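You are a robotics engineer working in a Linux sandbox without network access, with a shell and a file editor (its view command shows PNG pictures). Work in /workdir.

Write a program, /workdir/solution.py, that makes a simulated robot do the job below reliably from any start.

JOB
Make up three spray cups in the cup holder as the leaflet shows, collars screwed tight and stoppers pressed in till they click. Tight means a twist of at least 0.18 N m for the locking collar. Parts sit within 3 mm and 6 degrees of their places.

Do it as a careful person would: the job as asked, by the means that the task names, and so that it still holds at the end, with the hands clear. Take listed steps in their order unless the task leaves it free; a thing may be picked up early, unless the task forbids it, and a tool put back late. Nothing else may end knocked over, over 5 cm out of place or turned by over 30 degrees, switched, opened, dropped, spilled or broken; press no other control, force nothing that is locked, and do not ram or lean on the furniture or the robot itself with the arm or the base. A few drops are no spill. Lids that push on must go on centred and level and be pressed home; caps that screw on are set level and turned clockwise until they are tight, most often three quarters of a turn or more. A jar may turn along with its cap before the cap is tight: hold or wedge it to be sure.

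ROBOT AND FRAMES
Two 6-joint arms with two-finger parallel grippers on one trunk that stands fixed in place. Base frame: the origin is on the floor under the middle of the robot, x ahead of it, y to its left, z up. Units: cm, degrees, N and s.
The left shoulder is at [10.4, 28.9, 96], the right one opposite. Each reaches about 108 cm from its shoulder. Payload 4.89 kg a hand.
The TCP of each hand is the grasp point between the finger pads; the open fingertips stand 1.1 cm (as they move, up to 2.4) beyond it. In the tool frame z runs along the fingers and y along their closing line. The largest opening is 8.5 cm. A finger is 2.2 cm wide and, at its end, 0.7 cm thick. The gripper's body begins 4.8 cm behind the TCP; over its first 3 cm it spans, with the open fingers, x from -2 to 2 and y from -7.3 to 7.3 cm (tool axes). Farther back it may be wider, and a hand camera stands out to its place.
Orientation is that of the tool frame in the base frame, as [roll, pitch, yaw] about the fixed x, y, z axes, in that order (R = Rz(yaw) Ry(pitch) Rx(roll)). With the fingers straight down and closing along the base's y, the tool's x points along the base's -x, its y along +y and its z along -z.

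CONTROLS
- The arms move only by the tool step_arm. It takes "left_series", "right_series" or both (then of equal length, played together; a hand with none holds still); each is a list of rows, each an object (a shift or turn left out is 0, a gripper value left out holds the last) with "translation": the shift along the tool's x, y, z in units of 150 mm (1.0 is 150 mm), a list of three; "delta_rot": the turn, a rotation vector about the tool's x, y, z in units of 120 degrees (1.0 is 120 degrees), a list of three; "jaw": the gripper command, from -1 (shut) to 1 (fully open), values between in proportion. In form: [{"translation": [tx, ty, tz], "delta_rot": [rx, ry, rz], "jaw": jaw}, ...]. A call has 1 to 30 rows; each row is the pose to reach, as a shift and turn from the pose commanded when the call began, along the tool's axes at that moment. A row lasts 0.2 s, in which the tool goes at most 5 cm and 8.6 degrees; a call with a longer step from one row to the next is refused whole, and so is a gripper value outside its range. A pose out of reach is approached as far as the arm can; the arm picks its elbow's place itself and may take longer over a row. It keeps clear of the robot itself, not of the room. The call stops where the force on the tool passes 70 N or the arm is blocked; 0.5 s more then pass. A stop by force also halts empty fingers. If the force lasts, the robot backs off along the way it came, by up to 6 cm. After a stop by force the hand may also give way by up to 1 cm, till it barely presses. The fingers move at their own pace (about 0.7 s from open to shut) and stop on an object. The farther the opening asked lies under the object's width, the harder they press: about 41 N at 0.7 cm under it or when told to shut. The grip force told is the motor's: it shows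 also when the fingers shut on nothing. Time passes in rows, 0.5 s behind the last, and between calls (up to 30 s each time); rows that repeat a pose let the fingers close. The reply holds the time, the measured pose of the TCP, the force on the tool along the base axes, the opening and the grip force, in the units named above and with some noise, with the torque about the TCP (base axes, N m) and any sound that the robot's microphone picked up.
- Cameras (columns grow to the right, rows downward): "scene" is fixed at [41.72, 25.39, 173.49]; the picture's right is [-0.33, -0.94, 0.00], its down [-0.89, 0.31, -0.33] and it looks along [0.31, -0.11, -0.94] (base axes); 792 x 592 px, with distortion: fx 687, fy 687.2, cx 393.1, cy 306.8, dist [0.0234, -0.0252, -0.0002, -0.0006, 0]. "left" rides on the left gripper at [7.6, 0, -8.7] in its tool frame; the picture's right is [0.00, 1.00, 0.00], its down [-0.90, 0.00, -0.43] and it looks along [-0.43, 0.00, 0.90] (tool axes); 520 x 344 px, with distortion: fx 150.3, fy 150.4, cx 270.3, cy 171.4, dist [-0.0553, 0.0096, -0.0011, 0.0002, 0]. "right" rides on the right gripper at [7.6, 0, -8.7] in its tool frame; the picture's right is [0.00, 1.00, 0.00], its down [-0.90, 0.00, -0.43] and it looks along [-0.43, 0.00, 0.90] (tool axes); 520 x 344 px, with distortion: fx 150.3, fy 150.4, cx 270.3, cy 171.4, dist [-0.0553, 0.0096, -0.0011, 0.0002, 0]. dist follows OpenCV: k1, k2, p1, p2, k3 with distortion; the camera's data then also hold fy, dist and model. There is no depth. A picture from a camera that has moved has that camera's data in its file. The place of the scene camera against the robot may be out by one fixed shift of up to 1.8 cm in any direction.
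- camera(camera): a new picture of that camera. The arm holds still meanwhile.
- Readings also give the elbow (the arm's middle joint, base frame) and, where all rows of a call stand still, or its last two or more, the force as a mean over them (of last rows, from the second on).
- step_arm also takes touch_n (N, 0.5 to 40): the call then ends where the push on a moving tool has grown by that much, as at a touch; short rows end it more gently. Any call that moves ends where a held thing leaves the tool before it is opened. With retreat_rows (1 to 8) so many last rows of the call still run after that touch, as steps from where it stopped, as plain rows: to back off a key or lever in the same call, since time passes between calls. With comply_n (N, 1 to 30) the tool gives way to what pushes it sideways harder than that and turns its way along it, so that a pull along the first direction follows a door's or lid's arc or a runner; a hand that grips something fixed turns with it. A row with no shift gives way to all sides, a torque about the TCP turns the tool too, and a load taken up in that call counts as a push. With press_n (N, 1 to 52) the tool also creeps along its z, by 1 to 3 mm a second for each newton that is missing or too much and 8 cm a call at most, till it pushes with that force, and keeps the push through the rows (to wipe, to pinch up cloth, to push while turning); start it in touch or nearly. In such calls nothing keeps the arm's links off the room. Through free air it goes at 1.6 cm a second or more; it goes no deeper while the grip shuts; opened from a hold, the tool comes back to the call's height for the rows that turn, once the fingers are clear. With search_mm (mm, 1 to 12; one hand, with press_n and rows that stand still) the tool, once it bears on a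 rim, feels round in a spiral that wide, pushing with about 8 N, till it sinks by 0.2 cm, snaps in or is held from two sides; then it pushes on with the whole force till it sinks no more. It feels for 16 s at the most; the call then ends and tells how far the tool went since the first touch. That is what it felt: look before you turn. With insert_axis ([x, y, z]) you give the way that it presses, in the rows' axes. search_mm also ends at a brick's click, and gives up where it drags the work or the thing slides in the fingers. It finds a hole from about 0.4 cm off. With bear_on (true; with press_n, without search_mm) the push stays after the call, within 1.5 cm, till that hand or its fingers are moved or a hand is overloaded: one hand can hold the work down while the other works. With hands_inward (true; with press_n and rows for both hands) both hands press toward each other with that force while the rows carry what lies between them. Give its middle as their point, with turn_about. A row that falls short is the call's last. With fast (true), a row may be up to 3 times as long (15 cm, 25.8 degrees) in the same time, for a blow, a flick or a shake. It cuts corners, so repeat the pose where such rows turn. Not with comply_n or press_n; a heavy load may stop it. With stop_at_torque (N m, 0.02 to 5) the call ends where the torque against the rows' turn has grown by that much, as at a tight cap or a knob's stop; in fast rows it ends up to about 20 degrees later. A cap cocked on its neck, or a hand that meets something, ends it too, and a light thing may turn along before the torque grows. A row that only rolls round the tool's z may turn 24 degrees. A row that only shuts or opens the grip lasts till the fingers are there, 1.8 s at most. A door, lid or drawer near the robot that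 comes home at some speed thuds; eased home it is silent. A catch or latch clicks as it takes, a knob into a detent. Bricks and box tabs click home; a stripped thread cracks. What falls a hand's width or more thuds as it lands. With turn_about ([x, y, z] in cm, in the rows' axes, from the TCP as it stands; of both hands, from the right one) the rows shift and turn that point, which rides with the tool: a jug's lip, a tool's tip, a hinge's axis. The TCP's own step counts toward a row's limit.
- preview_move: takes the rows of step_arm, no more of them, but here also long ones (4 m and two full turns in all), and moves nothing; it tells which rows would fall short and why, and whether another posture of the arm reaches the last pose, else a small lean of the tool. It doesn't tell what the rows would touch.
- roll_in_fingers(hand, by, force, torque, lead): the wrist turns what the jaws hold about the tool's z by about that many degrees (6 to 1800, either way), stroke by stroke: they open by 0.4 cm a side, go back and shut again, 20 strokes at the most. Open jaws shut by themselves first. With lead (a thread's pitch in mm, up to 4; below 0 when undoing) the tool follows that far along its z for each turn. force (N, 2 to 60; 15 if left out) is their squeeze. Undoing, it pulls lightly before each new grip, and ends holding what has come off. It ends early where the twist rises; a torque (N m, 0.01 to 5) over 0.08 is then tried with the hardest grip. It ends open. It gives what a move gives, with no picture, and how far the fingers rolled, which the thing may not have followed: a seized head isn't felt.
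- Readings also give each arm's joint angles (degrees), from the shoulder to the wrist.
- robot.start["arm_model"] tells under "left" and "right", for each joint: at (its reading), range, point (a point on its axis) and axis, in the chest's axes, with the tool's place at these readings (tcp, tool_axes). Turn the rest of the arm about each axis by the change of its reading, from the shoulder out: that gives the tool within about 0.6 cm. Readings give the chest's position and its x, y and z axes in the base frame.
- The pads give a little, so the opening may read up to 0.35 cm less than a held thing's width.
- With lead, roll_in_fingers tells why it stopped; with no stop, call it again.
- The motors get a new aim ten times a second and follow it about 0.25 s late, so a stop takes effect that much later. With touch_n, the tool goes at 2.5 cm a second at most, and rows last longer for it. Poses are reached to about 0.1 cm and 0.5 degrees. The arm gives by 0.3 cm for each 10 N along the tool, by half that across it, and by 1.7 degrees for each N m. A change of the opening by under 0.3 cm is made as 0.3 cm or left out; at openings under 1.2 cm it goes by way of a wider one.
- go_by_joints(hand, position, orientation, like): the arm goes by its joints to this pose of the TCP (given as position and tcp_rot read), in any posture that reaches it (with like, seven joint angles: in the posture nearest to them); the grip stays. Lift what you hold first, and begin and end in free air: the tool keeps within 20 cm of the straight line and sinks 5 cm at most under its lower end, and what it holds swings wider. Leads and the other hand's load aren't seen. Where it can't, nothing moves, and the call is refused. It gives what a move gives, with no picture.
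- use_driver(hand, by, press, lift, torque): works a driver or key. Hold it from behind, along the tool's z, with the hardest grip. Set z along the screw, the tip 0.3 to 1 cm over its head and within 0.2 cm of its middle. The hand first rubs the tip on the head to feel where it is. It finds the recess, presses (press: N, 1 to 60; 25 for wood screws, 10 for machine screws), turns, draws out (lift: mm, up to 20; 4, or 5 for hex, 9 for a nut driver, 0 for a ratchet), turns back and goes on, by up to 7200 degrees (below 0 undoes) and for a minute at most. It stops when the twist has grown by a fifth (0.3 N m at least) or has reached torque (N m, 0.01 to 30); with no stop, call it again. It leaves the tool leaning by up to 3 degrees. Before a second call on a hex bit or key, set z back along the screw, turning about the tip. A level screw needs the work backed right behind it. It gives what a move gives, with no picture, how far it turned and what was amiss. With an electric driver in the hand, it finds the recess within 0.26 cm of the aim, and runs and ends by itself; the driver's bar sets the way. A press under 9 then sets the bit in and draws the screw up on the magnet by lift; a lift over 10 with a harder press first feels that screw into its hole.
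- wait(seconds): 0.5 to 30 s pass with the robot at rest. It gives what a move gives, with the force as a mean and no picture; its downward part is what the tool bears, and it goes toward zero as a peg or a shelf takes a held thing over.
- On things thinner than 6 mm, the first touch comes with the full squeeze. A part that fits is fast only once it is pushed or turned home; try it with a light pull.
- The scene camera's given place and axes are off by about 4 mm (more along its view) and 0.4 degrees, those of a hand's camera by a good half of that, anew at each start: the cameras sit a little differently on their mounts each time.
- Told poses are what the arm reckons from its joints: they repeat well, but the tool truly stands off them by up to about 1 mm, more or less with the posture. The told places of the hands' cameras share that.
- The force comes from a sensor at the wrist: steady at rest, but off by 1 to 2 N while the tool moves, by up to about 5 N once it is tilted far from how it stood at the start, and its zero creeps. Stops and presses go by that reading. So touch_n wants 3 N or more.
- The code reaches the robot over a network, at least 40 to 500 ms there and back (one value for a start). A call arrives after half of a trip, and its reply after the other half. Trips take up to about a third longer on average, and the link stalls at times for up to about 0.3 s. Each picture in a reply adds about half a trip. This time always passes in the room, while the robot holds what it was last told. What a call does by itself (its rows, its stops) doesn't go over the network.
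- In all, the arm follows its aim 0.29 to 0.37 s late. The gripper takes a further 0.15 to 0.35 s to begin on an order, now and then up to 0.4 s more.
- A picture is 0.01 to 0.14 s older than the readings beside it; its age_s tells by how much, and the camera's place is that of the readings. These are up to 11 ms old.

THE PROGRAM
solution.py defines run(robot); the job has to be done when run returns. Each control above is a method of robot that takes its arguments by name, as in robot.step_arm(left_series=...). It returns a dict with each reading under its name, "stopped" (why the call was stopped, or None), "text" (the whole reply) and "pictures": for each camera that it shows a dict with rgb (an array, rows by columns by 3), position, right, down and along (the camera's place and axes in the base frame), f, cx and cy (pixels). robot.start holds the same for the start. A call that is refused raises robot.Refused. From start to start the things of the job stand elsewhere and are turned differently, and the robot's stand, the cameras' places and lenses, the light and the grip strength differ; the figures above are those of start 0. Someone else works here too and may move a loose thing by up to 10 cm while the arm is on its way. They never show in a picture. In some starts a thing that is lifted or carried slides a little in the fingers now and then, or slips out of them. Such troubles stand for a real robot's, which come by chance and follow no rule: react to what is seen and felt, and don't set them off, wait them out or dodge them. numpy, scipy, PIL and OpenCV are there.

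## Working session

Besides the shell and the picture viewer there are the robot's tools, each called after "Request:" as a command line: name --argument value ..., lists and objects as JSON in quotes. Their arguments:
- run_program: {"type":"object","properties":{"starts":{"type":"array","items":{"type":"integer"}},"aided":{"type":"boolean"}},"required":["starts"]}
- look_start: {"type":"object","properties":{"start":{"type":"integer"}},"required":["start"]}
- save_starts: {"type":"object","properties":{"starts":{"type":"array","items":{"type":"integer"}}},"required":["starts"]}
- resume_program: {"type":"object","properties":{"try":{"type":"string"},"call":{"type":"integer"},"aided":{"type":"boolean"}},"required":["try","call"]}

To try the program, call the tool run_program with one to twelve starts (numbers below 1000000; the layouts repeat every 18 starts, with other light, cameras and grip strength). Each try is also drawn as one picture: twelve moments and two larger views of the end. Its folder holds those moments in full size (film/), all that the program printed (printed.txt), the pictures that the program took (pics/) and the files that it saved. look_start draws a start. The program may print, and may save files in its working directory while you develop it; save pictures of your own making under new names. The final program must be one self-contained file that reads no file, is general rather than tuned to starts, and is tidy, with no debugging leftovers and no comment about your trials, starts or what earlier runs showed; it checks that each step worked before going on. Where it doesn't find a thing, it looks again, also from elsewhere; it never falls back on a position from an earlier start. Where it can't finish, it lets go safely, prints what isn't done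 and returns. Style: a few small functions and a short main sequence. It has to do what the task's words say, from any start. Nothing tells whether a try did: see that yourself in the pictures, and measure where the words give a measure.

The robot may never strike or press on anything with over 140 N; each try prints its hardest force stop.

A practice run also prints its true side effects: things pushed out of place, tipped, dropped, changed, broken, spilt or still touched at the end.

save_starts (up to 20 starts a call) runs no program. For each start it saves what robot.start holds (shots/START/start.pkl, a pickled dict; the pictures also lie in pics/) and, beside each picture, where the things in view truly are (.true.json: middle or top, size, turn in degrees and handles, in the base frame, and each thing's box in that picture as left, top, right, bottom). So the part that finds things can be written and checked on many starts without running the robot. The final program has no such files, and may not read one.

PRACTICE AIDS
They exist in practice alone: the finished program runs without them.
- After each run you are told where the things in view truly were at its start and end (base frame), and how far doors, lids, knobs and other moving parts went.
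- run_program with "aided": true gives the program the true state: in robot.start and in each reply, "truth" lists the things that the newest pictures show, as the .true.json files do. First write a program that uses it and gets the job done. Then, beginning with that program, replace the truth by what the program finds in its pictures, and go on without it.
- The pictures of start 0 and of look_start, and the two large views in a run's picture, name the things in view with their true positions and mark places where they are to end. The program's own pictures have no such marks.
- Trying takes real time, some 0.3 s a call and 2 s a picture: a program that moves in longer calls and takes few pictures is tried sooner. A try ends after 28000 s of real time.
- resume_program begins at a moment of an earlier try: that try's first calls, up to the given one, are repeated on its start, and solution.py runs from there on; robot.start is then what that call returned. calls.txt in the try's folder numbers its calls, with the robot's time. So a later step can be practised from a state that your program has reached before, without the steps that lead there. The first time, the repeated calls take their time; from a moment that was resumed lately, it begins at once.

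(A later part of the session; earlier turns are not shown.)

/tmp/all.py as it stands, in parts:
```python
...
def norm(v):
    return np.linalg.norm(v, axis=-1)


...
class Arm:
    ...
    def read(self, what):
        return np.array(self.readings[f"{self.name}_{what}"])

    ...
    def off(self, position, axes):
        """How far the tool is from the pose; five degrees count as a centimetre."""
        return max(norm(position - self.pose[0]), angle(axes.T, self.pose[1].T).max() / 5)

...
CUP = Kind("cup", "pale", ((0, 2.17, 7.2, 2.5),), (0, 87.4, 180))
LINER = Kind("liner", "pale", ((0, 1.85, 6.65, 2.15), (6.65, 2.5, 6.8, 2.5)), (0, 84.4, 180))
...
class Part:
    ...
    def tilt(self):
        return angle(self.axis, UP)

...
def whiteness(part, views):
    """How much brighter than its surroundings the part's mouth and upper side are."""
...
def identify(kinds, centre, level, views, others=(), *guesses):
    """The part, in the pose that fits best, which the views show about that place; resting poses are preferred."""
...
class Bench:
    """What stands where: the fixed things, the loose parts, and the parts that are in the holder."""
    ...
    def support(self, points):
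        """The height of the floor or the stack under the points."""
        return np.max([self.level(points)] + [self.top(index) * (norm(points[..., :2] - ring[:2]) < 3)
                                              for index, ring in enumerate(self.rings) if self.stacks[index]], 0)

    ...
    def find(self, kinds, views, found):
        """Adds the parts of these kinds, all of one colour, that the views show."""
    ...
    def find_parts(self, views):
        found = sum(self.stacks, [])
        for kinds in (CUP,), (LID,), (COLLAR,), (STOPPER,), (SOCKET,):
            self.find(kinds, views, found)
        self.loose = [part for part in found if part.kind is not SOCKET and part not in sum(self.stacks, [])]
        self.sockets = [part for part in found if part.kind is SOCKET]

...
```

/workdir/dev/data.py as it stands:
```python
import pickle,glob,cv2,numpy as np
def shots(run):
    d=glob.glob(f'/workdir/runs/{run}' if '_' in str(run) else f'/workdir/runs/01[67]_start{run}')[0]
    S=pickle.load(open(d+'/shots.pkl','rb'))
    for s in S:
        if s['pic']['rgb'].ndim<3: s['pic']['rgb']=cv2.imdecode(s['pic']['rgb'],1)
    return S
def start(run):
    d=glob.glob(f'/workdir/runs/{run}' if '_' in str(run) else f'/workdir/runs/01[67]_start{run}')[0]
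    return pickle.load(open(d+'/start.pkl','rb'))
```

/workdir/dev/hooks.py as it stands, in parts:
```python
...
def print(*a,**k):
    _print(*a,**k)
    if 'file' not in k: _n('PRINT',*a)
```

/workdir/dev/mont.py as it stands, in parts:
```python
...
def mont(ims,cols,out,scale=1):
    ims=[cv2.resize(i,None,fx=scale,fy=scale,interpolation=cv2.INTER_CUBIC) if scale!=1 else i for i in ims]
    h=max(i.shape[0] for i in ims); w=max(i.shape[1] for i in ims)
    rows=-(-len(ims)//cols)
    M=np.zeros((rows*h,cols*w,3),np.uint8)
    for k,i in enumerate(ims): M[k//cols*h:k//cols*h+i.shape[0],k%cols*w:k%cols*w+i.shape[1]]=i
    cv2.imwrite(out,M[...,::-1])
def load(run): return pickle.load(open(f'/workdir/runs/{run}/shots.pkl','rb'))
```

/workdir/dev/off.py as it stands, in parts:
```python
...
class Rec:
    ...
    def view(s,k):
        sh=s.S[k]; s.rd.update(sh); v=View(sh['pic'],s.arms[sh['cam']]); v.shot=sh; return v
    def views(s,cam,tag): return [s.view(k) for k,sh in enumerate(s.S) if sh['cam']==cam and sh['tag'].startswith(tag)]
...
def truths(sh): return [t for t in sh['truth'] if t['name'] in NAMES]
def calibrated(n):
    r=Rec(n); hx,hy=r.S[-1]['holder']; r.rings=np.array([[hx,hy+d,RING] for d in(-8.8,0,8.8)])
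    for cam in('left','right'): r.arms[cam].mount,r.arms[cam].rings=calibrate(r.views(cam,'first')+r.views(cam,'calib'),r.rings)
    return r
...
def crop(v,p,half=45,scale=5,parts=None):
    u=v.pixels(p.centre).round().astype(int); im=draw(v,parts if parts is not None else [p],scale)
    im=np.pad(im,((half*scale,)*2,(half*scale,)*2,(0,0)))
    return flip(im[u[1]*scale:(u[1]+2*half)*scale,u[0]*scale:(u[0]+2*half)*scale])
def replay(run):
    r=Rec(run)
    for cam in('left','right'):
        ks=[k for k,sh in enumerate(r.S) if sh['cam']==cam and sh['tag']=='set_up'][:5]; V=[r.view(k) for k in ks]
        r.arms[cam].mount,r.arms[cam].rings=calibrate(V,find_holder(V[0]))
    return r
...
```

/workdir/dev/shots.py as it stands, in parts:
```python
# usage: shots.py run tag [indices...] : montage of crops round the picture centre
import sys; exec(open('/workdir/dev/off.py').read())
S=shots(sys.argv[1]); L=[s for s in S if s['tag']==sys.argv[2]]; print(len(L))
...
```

View /workdir/pics/a.png

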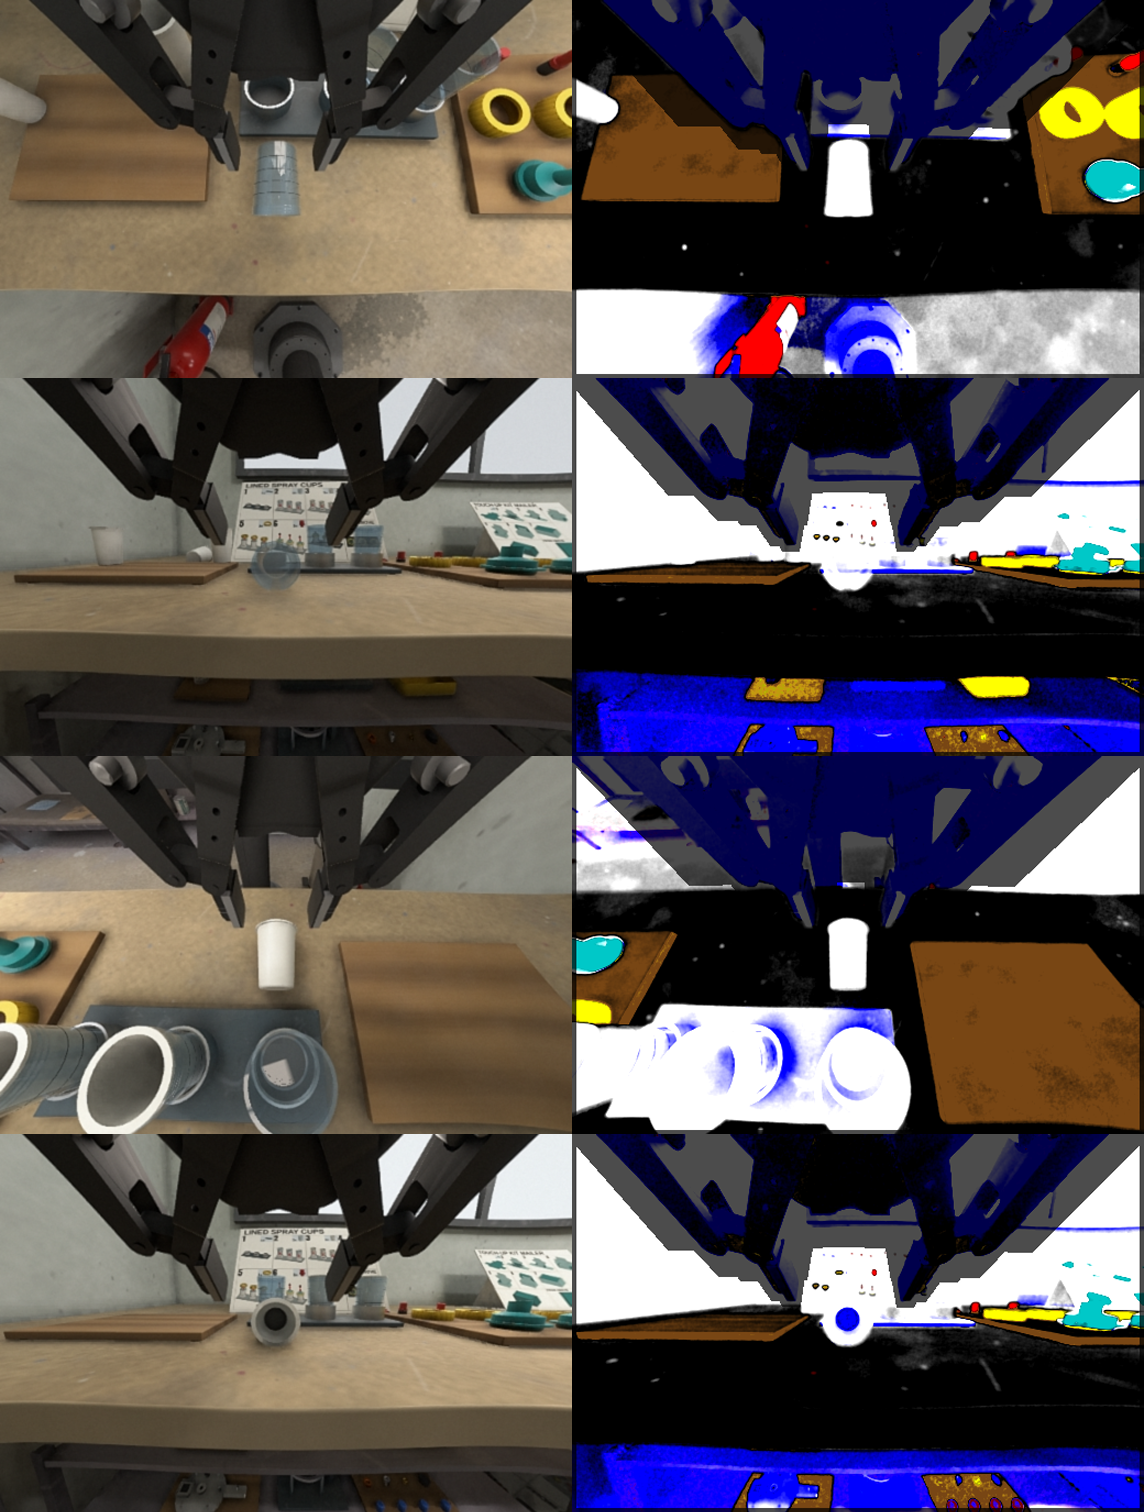

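```bash
cd /workdir && cat > dev/rebuild.py <<'E'
# rebuilds shots.pkl from pics/ and log.txt
import sys,glob,json,re,pickle,cv2,numpy as np
for run in sys.argv[1:]:
    d='/workdir/runs/'+run; F=[f for f in sorted(glob.glob(d+'/pics/*.png')) if '/000_' not in f]
    st=pickle.load(open('/workdir/runs/019_start48/start.pkl','rb')); last={}; S=[]; lines=open(d+'/log.txt').read().split('\n')
    for i,l in enumerate(lines):
        m=re.match(r"(\d+) t\S+ r\d+ ([LR]) \d+ .*?(\[[^\]]*\]) (\[[^\]]*\]) F .* o (\S+) (\S+)",l)
        if m:
            h={'L':'left','R':'right'}[m[2]]; last.update({h+'_position':eval(m[3]),h+'_tcp_rot':eval(m[4]),h+'_opening':float(m[5]),h+'_finger_force':float(m[6])})
        m=re.match(r"(\d+) camera (\w+) shot (\d+)",l)
        if m:
            f=F[int(m[3])]; pic=json.load(open(f[:-4]+'.json')); pic['rgb']=cv2.imencode('.png',cv2.imread(f)[...,::-1])[1]
            nxt=lines[i+1].split()[3] if lines[i+1].startswith('#') else ''
            S.append(dict(last,pic=pic,cam=m[2],n=int(m[1]),tag='set_up' if int(m[1])<=48 else {'load':'check_load','PRINT':'approach','FOUND':'survey','':'survey','PLAN':'lay_down'}.get(nxt,nxt)))
    pickle.dump(S,open(d+'/shots.pkl','wb')); pickle.dump(st,open(d+'/start.pkl','wb'))
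E
python dev/rebuild.py 019_start40 019_start42 019_start44 019_start49; grep FOUND runs/019_start49/log.txt | head -3; python - <<'E'
exec(open('/workdir/dev/off.py').read())
r=replay('019_start49')
ks=[k for k,s in enumerate(r.S) if 110<s['n']<=130]; print(ks)
V0=[r.view(k) for k in range(18) if k not in (1,2,3,4,10,11,12,13)]
b=Bench(np.mean([a.rings for a in r.arms.values()],0),V0); b.find_parts(V0)
for p in b.loose:
    if p.kind.colour=='pale': print(p.kind.name,p.centre,p.tilt.round(),round(p.match,2),round(p.white,2),[round(float(whiteness(p,[v])),2) for v in p.views])
V=[r.view(k) for k in ks]
b.find_parts(V)
for p in b.loose:
    if p.kind.colour=='pale': print(p.kind.name,p.centre,p.tilt.round(),round(p.match,2),round(p.white,2),[round(float(whiteness(p,[v])),2) for v in p.views])
p=min(b.loose,key=lambda p:norm(p.centre-[70.6,26.8,78.8]))
mont([crop(v,p,45,4) for v in p.views],5,'pics/a.png',0.8)
E
```

```text
# t53 c48 FOUND cup:3 liner:3 lid:3 collar:3 stopper:3 sock 1 minmatch 0.44
# t178 c130 FOUND cup:2 liner:2 lid:3 collar:3 stopper:3 sock 1 minmatch 0.45
# t208 c152 FOUND cup:2 liner:2 lid:3 collar:3 stopper:3 sock 1 minmatch 0.46
[31, 32, 33, 34, 35, 36, 37, 38]
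liner [75.66 18.3  77.26] 57.0 0.48 0.65 [0.65, 0.63, 0.59, 0.67, 0.7]
cup [59.7  44.08 76.28] 87.0 0.66 0.06 [0.07, 0.06, 0.07, 0.05, 0.05]
liner [72.15 34.17 78.68] 1.0 0.78 0.48 [0.52, 0.47, 0.49, nan, 0.4]
cup [58.72 27.01 78.74] 0.0 0.57 -0.15 [-0.15, -0.09, -0.2, -0.2, -0.12]
cup [56.48 19.56 78.72] 0.0 0.44 -0.14 [-0.23, -0.14, -0.1, -0.08, -0.17]
liner [70.53 26.85 78.62] 0.0 0.81 0.41 [0.52, 0.41, nan, nan, 0.41]
cup [57.43  6.92 76.28] 87.0 0.57 0.07 [0.13, 0.09, 0.01, 0.07, -0.02]
liner [75.7  18.32 77.27] 58.0 0.45 0.65 [0.68, 0.65, 0.6, 0.72, 0.61]
liner [72.23 34.14 78.62] 1.0 0.71 0.48 [0.49, 0.48, 0.48, nan, nan]
cup [70.61 26.86 78.87] 0.0 0.51 0.1 [0.28, 0.1, nan, nan, 0.06]
```

View /workdir/pics/a.png

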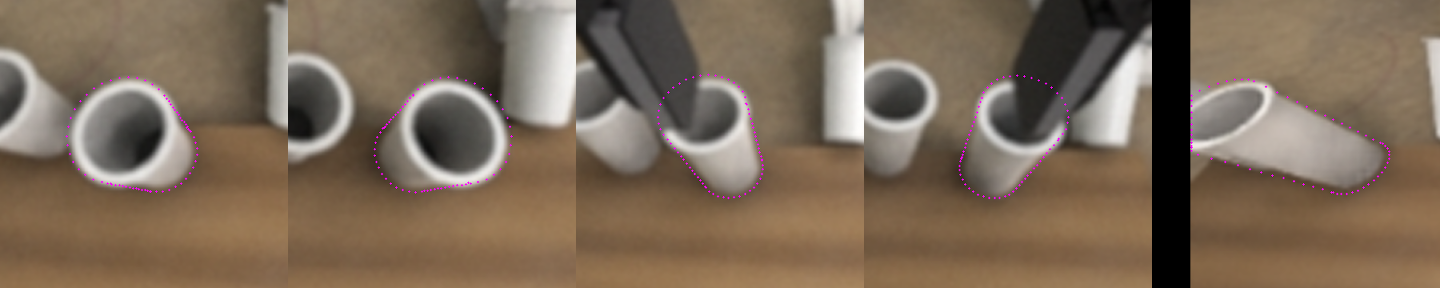

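```bash
cd /workdir && grep -B12 -A2 'was missed' runs/019_start46/log.txt | cut -c1-190; grep -A6 'c134 FOUND' runs/019_start46/log.txt | grep '^#' | cut -c1-190; cat dev/det.py dev/rundet.sh
```

```text
107 t173.1 r143 L 16  [81.74, 14.48, 87.53] [179.9, -0.2, -119.9] F [0.0, -0.4, 0.7] M [0.05, -0.01, -0.01] o 7.03 0.2
108 camera left shot 29
# t173 c108 sight left 2 1 [0.15 0.08] 0.32 err [0.03 0.02 0.  ] tilt 0/0
# t173 c108 PLAN liner [79.85 26.19 78.59] 0 left lean 15 tw 0 cost 1.7 | tilt 15 roll -1 -> [77.95 -9.85 78.9 ] tilt 15 roll 3 
# t173 c108 sight left 0 1 [-0.01  0.12] 0.32 err [0.03 0.06 0.  ] tilt 0/0
109 t175.0 r144 L 1  [81.74, 14.47, 87.53] [179.9, -0.2, -120.1] F [-0.2, -0.4, 0.7] M [0.05, -0.03, 0.0] o 7.53 0.0
110 t177.7 r146 L 10  [77.96, 26.23, 88.09] [180.0, 15.0, 179.1] F [-0.1, -0.2, 0.7] M [0.04, 0.03, 0.01] o 7.53 0.0
111 camera left shot 30
# t178 c111 approach True 0.82 err [ 0.07 -0.02  0.04] tilt 0/0
112 t179.8 r148 L 1  [78.26, 26.18, 87.2] [-180.0, 15.0, 178.7] F [-0.2, -0.5, 1.0] M [0.09, 0.04, 0.05] o 5.91 0.1
113 t182.3 r149 L 9 {'touch_n': 6} [79.39, 26.27, 83.31] [-180.0, 15.0, 178.7] F [-0.1, -0.1, 1.1] M [0.04, 0.03, 0.03] o 5.91 0.1
114 t183.9 r150 L 1  [79.39, 26.27, 83.31] [-180.0, 15.0, 178.7] F [0.0, 0.1, 1.0] M [0.0, 0.05, 0.02] o 4.23 0.1
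# t184 c114 PRINT liner 1: the liner was missed; looking again
115 t186.2 r151 L 1 {'touch_n': 15} [78.34, 26.24, 87.1] [-180.0, 15.0, 178.7] F [0.2, -0.5, 0.2] M [0.06, 0.05, 0.02] o 4.23 0.1
116 t187.8 r151 L 1  [78.34, 26.23, 87.09] [-180.0, 15.0, 178.7] F [0.3, -0.7, 0.4] M [0.08, 0.08, 0.03] o 8.48 0.1
# t210 c134 FOUND cup:0 liner:3 lid:3 collar:3 stopper:3 sock 3 minmatch 0.59
# t210 c134 PLAN liner [80.34 37.87 78.69] 0 left lean 15 tw 0 cost 1.7 | tilt 15 roll -0 -> [77.95 -9.85 78.9 ] tilt 15 roll 3 
# t227 c137 sight left 0 1 [-0.04  0.1 ] 0.23 err [0.   0.04 0.  ] tilt 0/0
exec(open('/workdir/dev/off.py').read())
for n in map(int,sys.argv[1:]):
    r=calibrated(n); t1=time.time()
    V={c:r.views(c,'survey')+r.views(c,'first') for c in('left','right')}; A=V['left']+V['right']
    b=Bench(r.arms['left'].rings,A); t2=time.time()
    P=b.find_parts(A); lf=b.leaflet; e=lf.centre-b.middle-lf.axes@[8,0,10]
    print(n,'leaf',e[0].round(1),(e[1]+np.array([-1,1])*lf.half[1]).round(1),'boards',[(np.array(d.half[:2])*2).round(1).tolist() for d in b.boards],'t',round(t2-t1,1),round(time.time()-t2,1),'sock',[((p.centre-b.middle)[:2].round(1).tolist(),round(float(p.match),2)) for p in P if p.kind is SOCKET])
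    T=truths(V['left'][0].shot); out=[]
    for p in P:
        if p.kind is SOCKET: continue
        t=min(T,key=lambda t:norm(p.centre-t['centre'])); e=norm(p.centre-t['centre'])
        bad=e>.35 or NAMES[t["name"]] is not p.kind or abs(p.tilt-t['tilt'])>8
        if bad or p.match<.45: print('   ','FALSE' if e>2 else 'BAD' if bad else 'low',p.kind.name,p.centre.round(1),round(p.tilt),round(p.match,2),round(p.share,2),*(['|',t['name'],t['centre'],t['tilt'],[(q.kind.name[0],round(q.tilt),round(float(q.match),2)) for q in p.all]] if e<2 else []))
        if p.kind.colour=='pale' and e<1.5: print(t['name'][-3:],t['tilt'],round(p.white,2),p.kind.name,file=open('/tmp/looks.txt','a'))
    for t in T:
        if not any(norm(p.centre-t['centre'])<1.5 for p in P if p.kind is not SOCKET): print('    MISSED',t['name'],t['centre'],t['tilt'])
cd /workdir; rm -f /tmp/looks.txt; (python dev/det.py 18 19 20 21 22 23 24 25 > /tmp/d1 2>&1 & python dev/det.py 26 27 28 29 30 31 32 > /tmp/d2 2>&1; wait); cat /tmp/d1 /tmp/d2 | cut -c1-200 | head -90
```

```bash
cd /workdir && cat > dev/white.py <<'E'
exec(open('/workdir/dev/off.py').read())
for n in sys.argv[1:]:
    if '_' in n:
        r=replay(n); ks=[k for k in range(18) if k not in (1,2,3,4,10,11,12,13)]; A=[r.view(k) for k in ks]
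    else:
        r=calibrated(int(n)); A=sum([r.views(c,'survey')+r.views(c,'first') for c in('left','right')],[])
    b=Bench(r.arms['left'].rings,A); found=[]; b.find((CUP,),A,found); T=sum([truths(v.shot) for v in A],[])
    for p in found:
        t=min(T,key=lambda t:norm(p.centre-t['centre']))
        o=[q for q in found if q is not p]; L,C=(identify([k],p.centre,b.support(p.centre),p.views,o) for k in(LINER,CUP))
        print(n,t['name'][-3:],t['tilt'],round(whiteness(L,p.views),2),round(L.match-C.match,2),flush=True)
E
(python dev/white.py 18 19 20 21 22 23 24 25 019_start36 019_start39 > /tmp/d1 2>&1 & python dev/white.py 26 27 28 29 30 31 32 019_start46 019_start48 > /tmp/d2 2>&1; wait); cat /tmp/d1 /tmp/d2 | python -c "
import sys,collections
D=collections.defaultdict(list)
for l in sys.stdin:
    a=l.split()
    try: D[a[1],int(a[2])>20].append((float(a[3]),float(a[4])))
    except: print(l)
for k,v in D.items():
    v.sort(); print(k,len(v),v[:6],v[-6:],'dm',min(x[1] for x in v),max(x[1] for x in v))
"
```

```text
('ner', False) 46 [(0.37, 0.1), (0.38, 0.35), (0.44, 0.33), (0.45, 0.21), (0.45, 0.24), (0.46, 0.1)] [(0.61, 0.19), (0.61, 0.34), (0.63, 0.3), (0.64, 0.28), (0.64, 0.29), (0.65, 0.27)] dm 0.1 0.41
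('cup', False) 47 [(-0.27, 0.08), (-0.25, -0.04), (-0.25, -0.02), (-0.24, -0.09), (-0.24, -0.05), (-0.23, 0.02)] [(-0.04, -0.04), (-0.01, -0.13), (-0.01, -0.09), (0.0, -0.13), (-0.0, -0.11), (0.04, -0.07)] dm -0.15 0.08
('cup', True) 10 [(-0.02, -0.23), (0.0, -0.12), (0.01, -0.21), (0.01, -0.18), (0.01, -0.13), (0.02, -0.19)] [(0.01, -0.13), (0.02, -0.19), (0.06, -0.11), (0.07, -0.11), (0.08, -0.09), (0.12, -0.16)] dm -0.23 -0.09
('ner', True) 11 [(0.56, -0.07), (0.58, 0.02), (0.59, 0.06), (0.61, -0.04), (0.64, 0.09), (0.65, -0.08)] [(0.65, -0.08), (0.65, 0.01), (0.68, -0.02), (0.68, 0.1), (0.69, -0.01), (0.73, 0.23)] dm -0.08 0.23
```

```bash
cd /workdir && python - <<'E'
import glob,re,collections
D=collections.defaultdict(list)
for f in sorted(glob.glob('runs/01[89]*/log.txt')):
    for l in open(f):
        if ' PLAN ' in l: kind=l.split()[4]; lean=l.split('lean')[1].split()[0]; st='STAGE' in l
        m=re.search(r'lowered short (\S+) F (\[[^\]]*\]) err (\[[^\]]*\])',l)
        if m and not st: D[kind].append(f"{lean}:{m[1]}/{float(m[3][1:-1].split()[2]):.2f}")
for k,v in D.items(): print(k,*v)
E
grep -A32 -m1 'PLAN collar' runs/019_start39/log.txt | tail -n 14 | cut -c1-170;  grep -B42 -m1 'screwed' runs/019_start39/log.txt | cut -c1-170
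```

```text
cup 0:0.05/0.05 0:0.01/0.01 0:0.04/0.04 0:-0.03/-0.03 0:0.02/0.02 30:0.26/0.26 0:0.0/0.00 0:0.05/0.05 55:0.08/0.08 0:0.07/0.07 0:0.08/0.08 0:0.02/0.02 0:0.01/0.01 0:0.02/0.02 15:0.03/0.03 0:0.02/0.02 0:0.0/0.00 15:0.06/0.06 0:0.05/0.05 30:0.13/0.13 0:-0.04/-0.04 0:0.0/0.00 0:-0.16/-0.16
liner 0:-0.26/-0.01 0:-0.27/-0.02 0:-0.27/-0.02 0:-0.17/0.08 0:-0.16/-0.01 0:-0.29/-0.04 0:-0.28/0.07 0:-0.22/0.03 0:-0.29/0.06 15:-0.23/0.11 0:-0.24/0.01 0:-0.22/-0.07 15:-0.33/0.01 0:-0.22/-0.07 0:-0.25/-0.10 55:3.55/-1.00
lid 30:0.04/0.04 15:0.05/0.05 15:0.05/0.05 0:0.1/0.10 0:0.07/0.07 0:0.1/-0.00 0:0.06/0.06 0:0.03/0.03 0:-0.01/-0.01
collar 30:0.72/0.02 30:0.29/-0.01 15:0.48/-0.03 15:0.35/-0.06 0:0.04/0.03 0:0.0/-0.00 0:-0.0/-0.01 0:0.32/0.01 0:0.28/0.28 0:-0.08/-0.08 0:0.29/0.29
stopper 30:0.09/-0.02 15:0.08/-0.03 45:0.96/0.15 45:0.92/0.11 45:0.96/0.15 45:-0.0/-0.04 45:0.14/0.03 0:-0.08/-0.09 0:0.03/0.02 45:0.09/-0.02 15:0.09/-0.02 45:0.04/-0.07 45:0.01/-0.10
294 t436.9 r431 R 10 {'touch_n': 4} [67.9, 12.73, 84.06] [179.9, 0.0, -130.2] F [-0.4, -0.7, 4.8] M [0.0, 0.07, -0.01] o 5.71 40.3
# t437 c294 lowered short 0.0 F [-0.4 -0.7  4.8] err [-0.02 -0.01 -0.  ] tilt 0/0 
295 t438.4 r433 R 1  [67.89, 12.72, 83.76] [179.9, 0.0, -130.2] F [-0.3, 0.2, 1.0] M [-0.03, -0.03, -0.01] o 6.72 0.0
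296 t439.7 r433 R 3  [67.89, 12.71, 89.82] [179.9, 0.1, -130.2] F [-0.6, -0.2, 0.3] M [0.02, -0.08, -0.02] o 6.72 0.1
297 t442.6 r435 R 11  [57.86, -34.05, 98.04] [179.8, 0.3, -180.0] F [-0.2, 0.5, 1.3] M [-0.08, 0.0, -0.03] o 6.72 0.0
298 t445.8 r436 L 8  [75.45, 11.62, 90.55] [179.9, 0.1, 170.2] F [-0.8, 0.1, 0.0] M [-0.06, -0.13, -0.01] o 7.07 0.0
299 camera left shot 75
# t446 c299 sight left 2 4 [ 0.02 -0.15] 0.98 err [ 0.13 -0.06 -0.  ] tilt 0/0
300 t447.9 r438 L 2  [68.07, 12.49, 86.71] [180.0, 0.2, 165.7] F [-0.3, 0.7, 0.5] M [-0.12, -0.07, -0.03] o 7.07 0.1
301 t450.1 r439 L 8  [68.1, 12.47, 86.68] [179.9, 0.1, -29.2] F [-0.4, -0.7, -0.3] M [0.07, -0.06, -0.03] o 7.07 0.1
302 t452.0 r440 L 6 {'touch_n': 8} [68.02, 12.66, 84.03] [179.9, 0.1, -29.2] F [0.0, 0.2, -0.2] M [-0.06, -0.03, 0.0] o 7.07 0.0
303 t454.0 r442 L 1  [68.02, 12.66, 84.06] [179.9, 0.1, -29.2] F [-0.6, 0.2, 0.2] M [-0.07, -0.1, 0.01] o 5.81 39.6
304 t459.5 r454 L 24 {'press_n': 13, 'stop_at_torque': 0.3} [68.06, 12.69, 83.78] [180.0, -0.3, 6.1] F [-2.4, 3.8, 12.9] M [-0.1, 0.08, 0.02] o 5.81 40.9
305 t461.2 r456 L 1  [68.08, 12.69, 83.69] [180.0, -0.2, 6.0] F [-0.4, 0.3, -0.4] M [-0.07, -0.09, -0.01] o 7.0 0.1
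292 t432.0 r425 R 1  [67.95, 12.82, 88.83] [179.9, 0.5, -130.2] F [-0.1, -0.3, 0.1] M [0.03, -0.02, -0.01] o 5.71 40.0
293 t434.2 r427 R 8 {'touch_n': 5} [67.96, 12.73, 85.07] [179.4, 0.4, -129.7] F [-0.3, -0.4, 1.5] M [0.04, -0.02, -0.01] o 5.71 39.4
294 t436.9 r431 R 10 {'touch_n': 4} [67.9, 12.73, 84.06] [179.9, 0.0, -130.2] F [-0.4, -0.7, 4.8] M [0.0, 0.07, -0.01] o 5.71 40.3
# t437 c294 lowered short 0.0 F [-0.4 -0.7  4.8] err [-0.02 -0.01 -0.  ] tilt 0/0 
295 t438.4 r433 R 1  [67.89, 12.72, 83.76] [179.9, 0.0, -130.2] F [-0.3, 0.2, 1.0] M [-0.03, -0.03, -0.01] o 6.72 0.0
296 t439.7 r433 R 3  [67.89, 12.71, 89.82] [179.9, 0.1, -130.2] F [-0.6, -0.2, 0.3] M [0.02, -0.08, -0.02] o 6.72 0.1
297 t442.6 r435 R 11  [57.86, -34.05, 98.04] [179.8, 0.3, -180.0] F [-0.2, 0.5, 1.3] M [-0.08, 0.0, -0.03] o 6.72 0.0
298 t445.8 r436 L 8  [75.45, 11.62, 90.55] [179.9, 0.1, 170.2] F [-0.8, 0.1, 0.0] M [-0.06, -0.13, -0.01] o 7.07 0.0
299 camera left shot 75
# t446 c299 sight left 2 4 [ 0.02 -0.15] 0.98 err [ 0.13 -0.06 -0.  ] tilt 0/0
300 t447.9 r438 L 2  [68.07, 12.49, 86.71] [180.0, 0.2, 165.7] F [-0.3, 0.7, 0.5] M [-0.12, -0.07, -0.03] o 7.07 0.1
301 t450.1 r439 L 8  [68.1, 12.47, 86.68] [179.9, 0.1, -29.2] F [-0.4, -0.7, -0.3] M [0.07, -0.06, -0.03] o 7.07 0.1
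302 t452.0 r440 L 6 {'touch_n': 8} [68.02, 12.66, 84.03] [179.9, 0.1, -29.2] F [0.0, 0.2, -0.2] M [-0.06, -0.03, 0.0] o 7.07 0.0
303 t454.0 r442 L 1  [68.02, 12.66, 84.06] [179.9, 0.1, -29.2] F [-0.6, 0.2, 0.2] M [-0.07, -0.1, 0.01] o 5.81 39.6
304 t459.5 r454 L 24 {'press_n': 13, 'stop_at_torque': 0.3} [68.06, 12.69, 83.78] [180.0, -0.3, 6.1] F [-2.4, 3.8, 12.9] M [-0.1, 0.08, 0.02] o 5.81 40.9
305 t461.2 r456 L 1  [68.08, 12.69, 83.69] [180.0, -0.2, 6.0] F [-0.4, 0.3, -0.4] M [-0.07, -0.09, -0.01] o 7.0 0.1
306 t462.1 r457 L 1  [67.95, 12.6, 86.12] [179.9, 0.3, 6.0] F [-0.3, 0.5, -0.5] M [-0.11, -0.04, 0.0] o 7.0 0.0
307 t465.9 r460 L 15  [67.97, 12.62, 86.11] [179.7, 0.1, -28.9] F [-0.2, 0.2, -0.2] M [-0.03, -0.03, -0.02] o 7.0 0.0
308 t468.0 r468 L 5 {'touch_n': 8} [68.04, 12.7, 84.04] [-179.7, 0.1, -29.5] F [-0.4, 0.6, -0.2] M [-0.12, -0.07, -0.03] o 7.0 0.1
309 t470.1 r763 L 1  [68.03, 12.68, 84.06] [-179.7, 0.0, -29.5] F [-0.9, 0.4, 0.4] M [-0.09, -0.14, -0.03] o 5.67 40.5
310 t474.4 r775 L 12 {'press_n': 13, 'stop_at_torque': 0.3} [68.05, 12.71, 84.02] [179.8, 0.3, 171.0] F [-1.8, 3.1, 11.7] M [-0.01, 0.08, 0.08] o 5.67 40.6
311 t476.3 r778 L 1  [68.05, 12.71, 84.03] [179.8, 0.2, 170.8] F [0.0, 0.0, -0.1] M [-0.01, -0.01, -0.03] o 7.03 0.0
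312 t477.4 r778 L 1  [68.01, 12.59, 86.06] [-179.9, -0.3, 170.8] F [-0.4, 0.2, -0.6] M [-0.05, -0.08, -0.02] o 7.03 0.0
313 t479.4 r779 L 6  [68.04, 12.58, 86.01] [-179.7, 0.1, 44.8] F [-0.5, -0.1, 0.0] M [0.01, -0.08, -0.02] o 7.0 0.0
314 t480.8 r780 R 1  [57.9, -34.1, 98.0] [180.0, 0.2, -179.9] F [0.2, 0.4, 0.7] M [-0.06, 0.04, -0.01] o 6.19 0.0
315 t483.7 r782 R 10  [56.28, 10.61, 88.53] [-179.8, 57.9, -170.2] F [-1.6, -0.5, 4.2] M [0.02, 0.35, 0.04] o 6.23 0.1
316 t484.9 r783 R 1  [56.35, 10.54, 86.13] [-179.9, 58.0, -169.7] F [-2.3, 0.2, 4.0] M [-0.04, 0.28, -0.07] o 6.23 0.1
317 t486.2 r784 R 2  [61.7, 11.54, 82.82] [-179.8, 57.9, -169.6] F [-2.2, 0.6, 3.8] M [-0.07, 0.28, -0.11] o 6.23 0.0
318 t489.7 r786 R 12 {'touch_n': 8} [66.38, 12.37, 79.81] [179.6, 58.2, -170.5] F [-3.1, 0.0, 4.2] M [-0.03, 0.25, -0.06] o 6.19 0.0
319 t492.0 r789 R 1  [66.37, 12.37, 79.84] [179.7, 58.2, -170.4] F [-3.1, 0.0, 4.5] M [-0.06, 0.28, -0.09] o 4.69 40.4
320 t493.7 r792 L 4 {'touch_n': 8} [68.04, 12.64, 84.14] [179.9, 0.1, 45.0] F [0.2, 0.3, 2.0] M [0.0, 0.02, -0.03] o 7.03 0.9
321 t496.1 r797 L 1  [68.04, 12.64, 84.1] [-180.0, 0.0, 44.9] F [0.5, -0.3, 0.5] M [0.01, 0.11, 0.04] o 5.77 40.1
322 t497.4 r800 L 19 {'stop_at_torque': 0.25} [68.05, 12.64, 84.1] [180.0, 0.0, 43.4] F [-1.2, 1.2, 0.7] M [-0.08, -0.28, -0.31] o 5.77 39.3 stopped in row 3 (left hand):
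323 t498.9 r804 L 3  [68.03, 12.63, 84.1] [180.0, 0.0, 42.1] F [-0.3, -0.1, -0.3] M [-0.12, -0.14, 0.31] o 5.77 40.7
324 t500.4 r807 L 3  [68.03, 12.63, 84.1] [-180.0, 0.1, 39.8] F [-0.7, -0.3, 0.4] M [-0.15, -0.16, 0.39] o 5.77 40.0
# t500 c324 tighten True 0.39
325 t501.9 r810 L 1  [68.03, 12.63, 84.1] [-180.0, 0.1, 39.2] F [-0.3, 0.0, -0.1] M [-0.04, -0.05, -0.02] o 7.07 0.1
326 t503.0 r813 L 1  [68.03, 12.63, 86.64] [-180.0, 0.1, 39.2] F [-0.1, 0.4, -0.6] M [-0.09, -0.03, -0.03] o 7.07 0.1
327 t504.5 r815 R 1  [66.35, 12.39, 79.83] [179.8, 58.2, -170.8] F [-2.6, -0.1, 3.8] M [0.0, 0.24, -0.05] o 6.16 0.1
328 t506.6 r816 R 6  [56.31, 10.6, 86.14] [179.8, 58.2, -170.7] F [-2.1, 0.2, 3.6] M [-0.03, 0.27, -0.08] o 6.16 0.1
329 t507.7 r816 R 1  [56.33, 10.61, 88.57] [179.7, 58.2, -170.8] F [-2.5, 0.1, 3.3] M [-0.02, 0.19, -0.08] o 6.16 0.1
330 t510.6 r818 R 10  [57.77, -34.06, 97.98] [179.7, 0.0, 180.0] F [-0.3, 0.0, 0.0] M [-0.02, -0.03, -0.02] o 6.16 0.1
# t511 c330 screwed err [-0.05 -0.02  0.3 ] tilt 0/0
```

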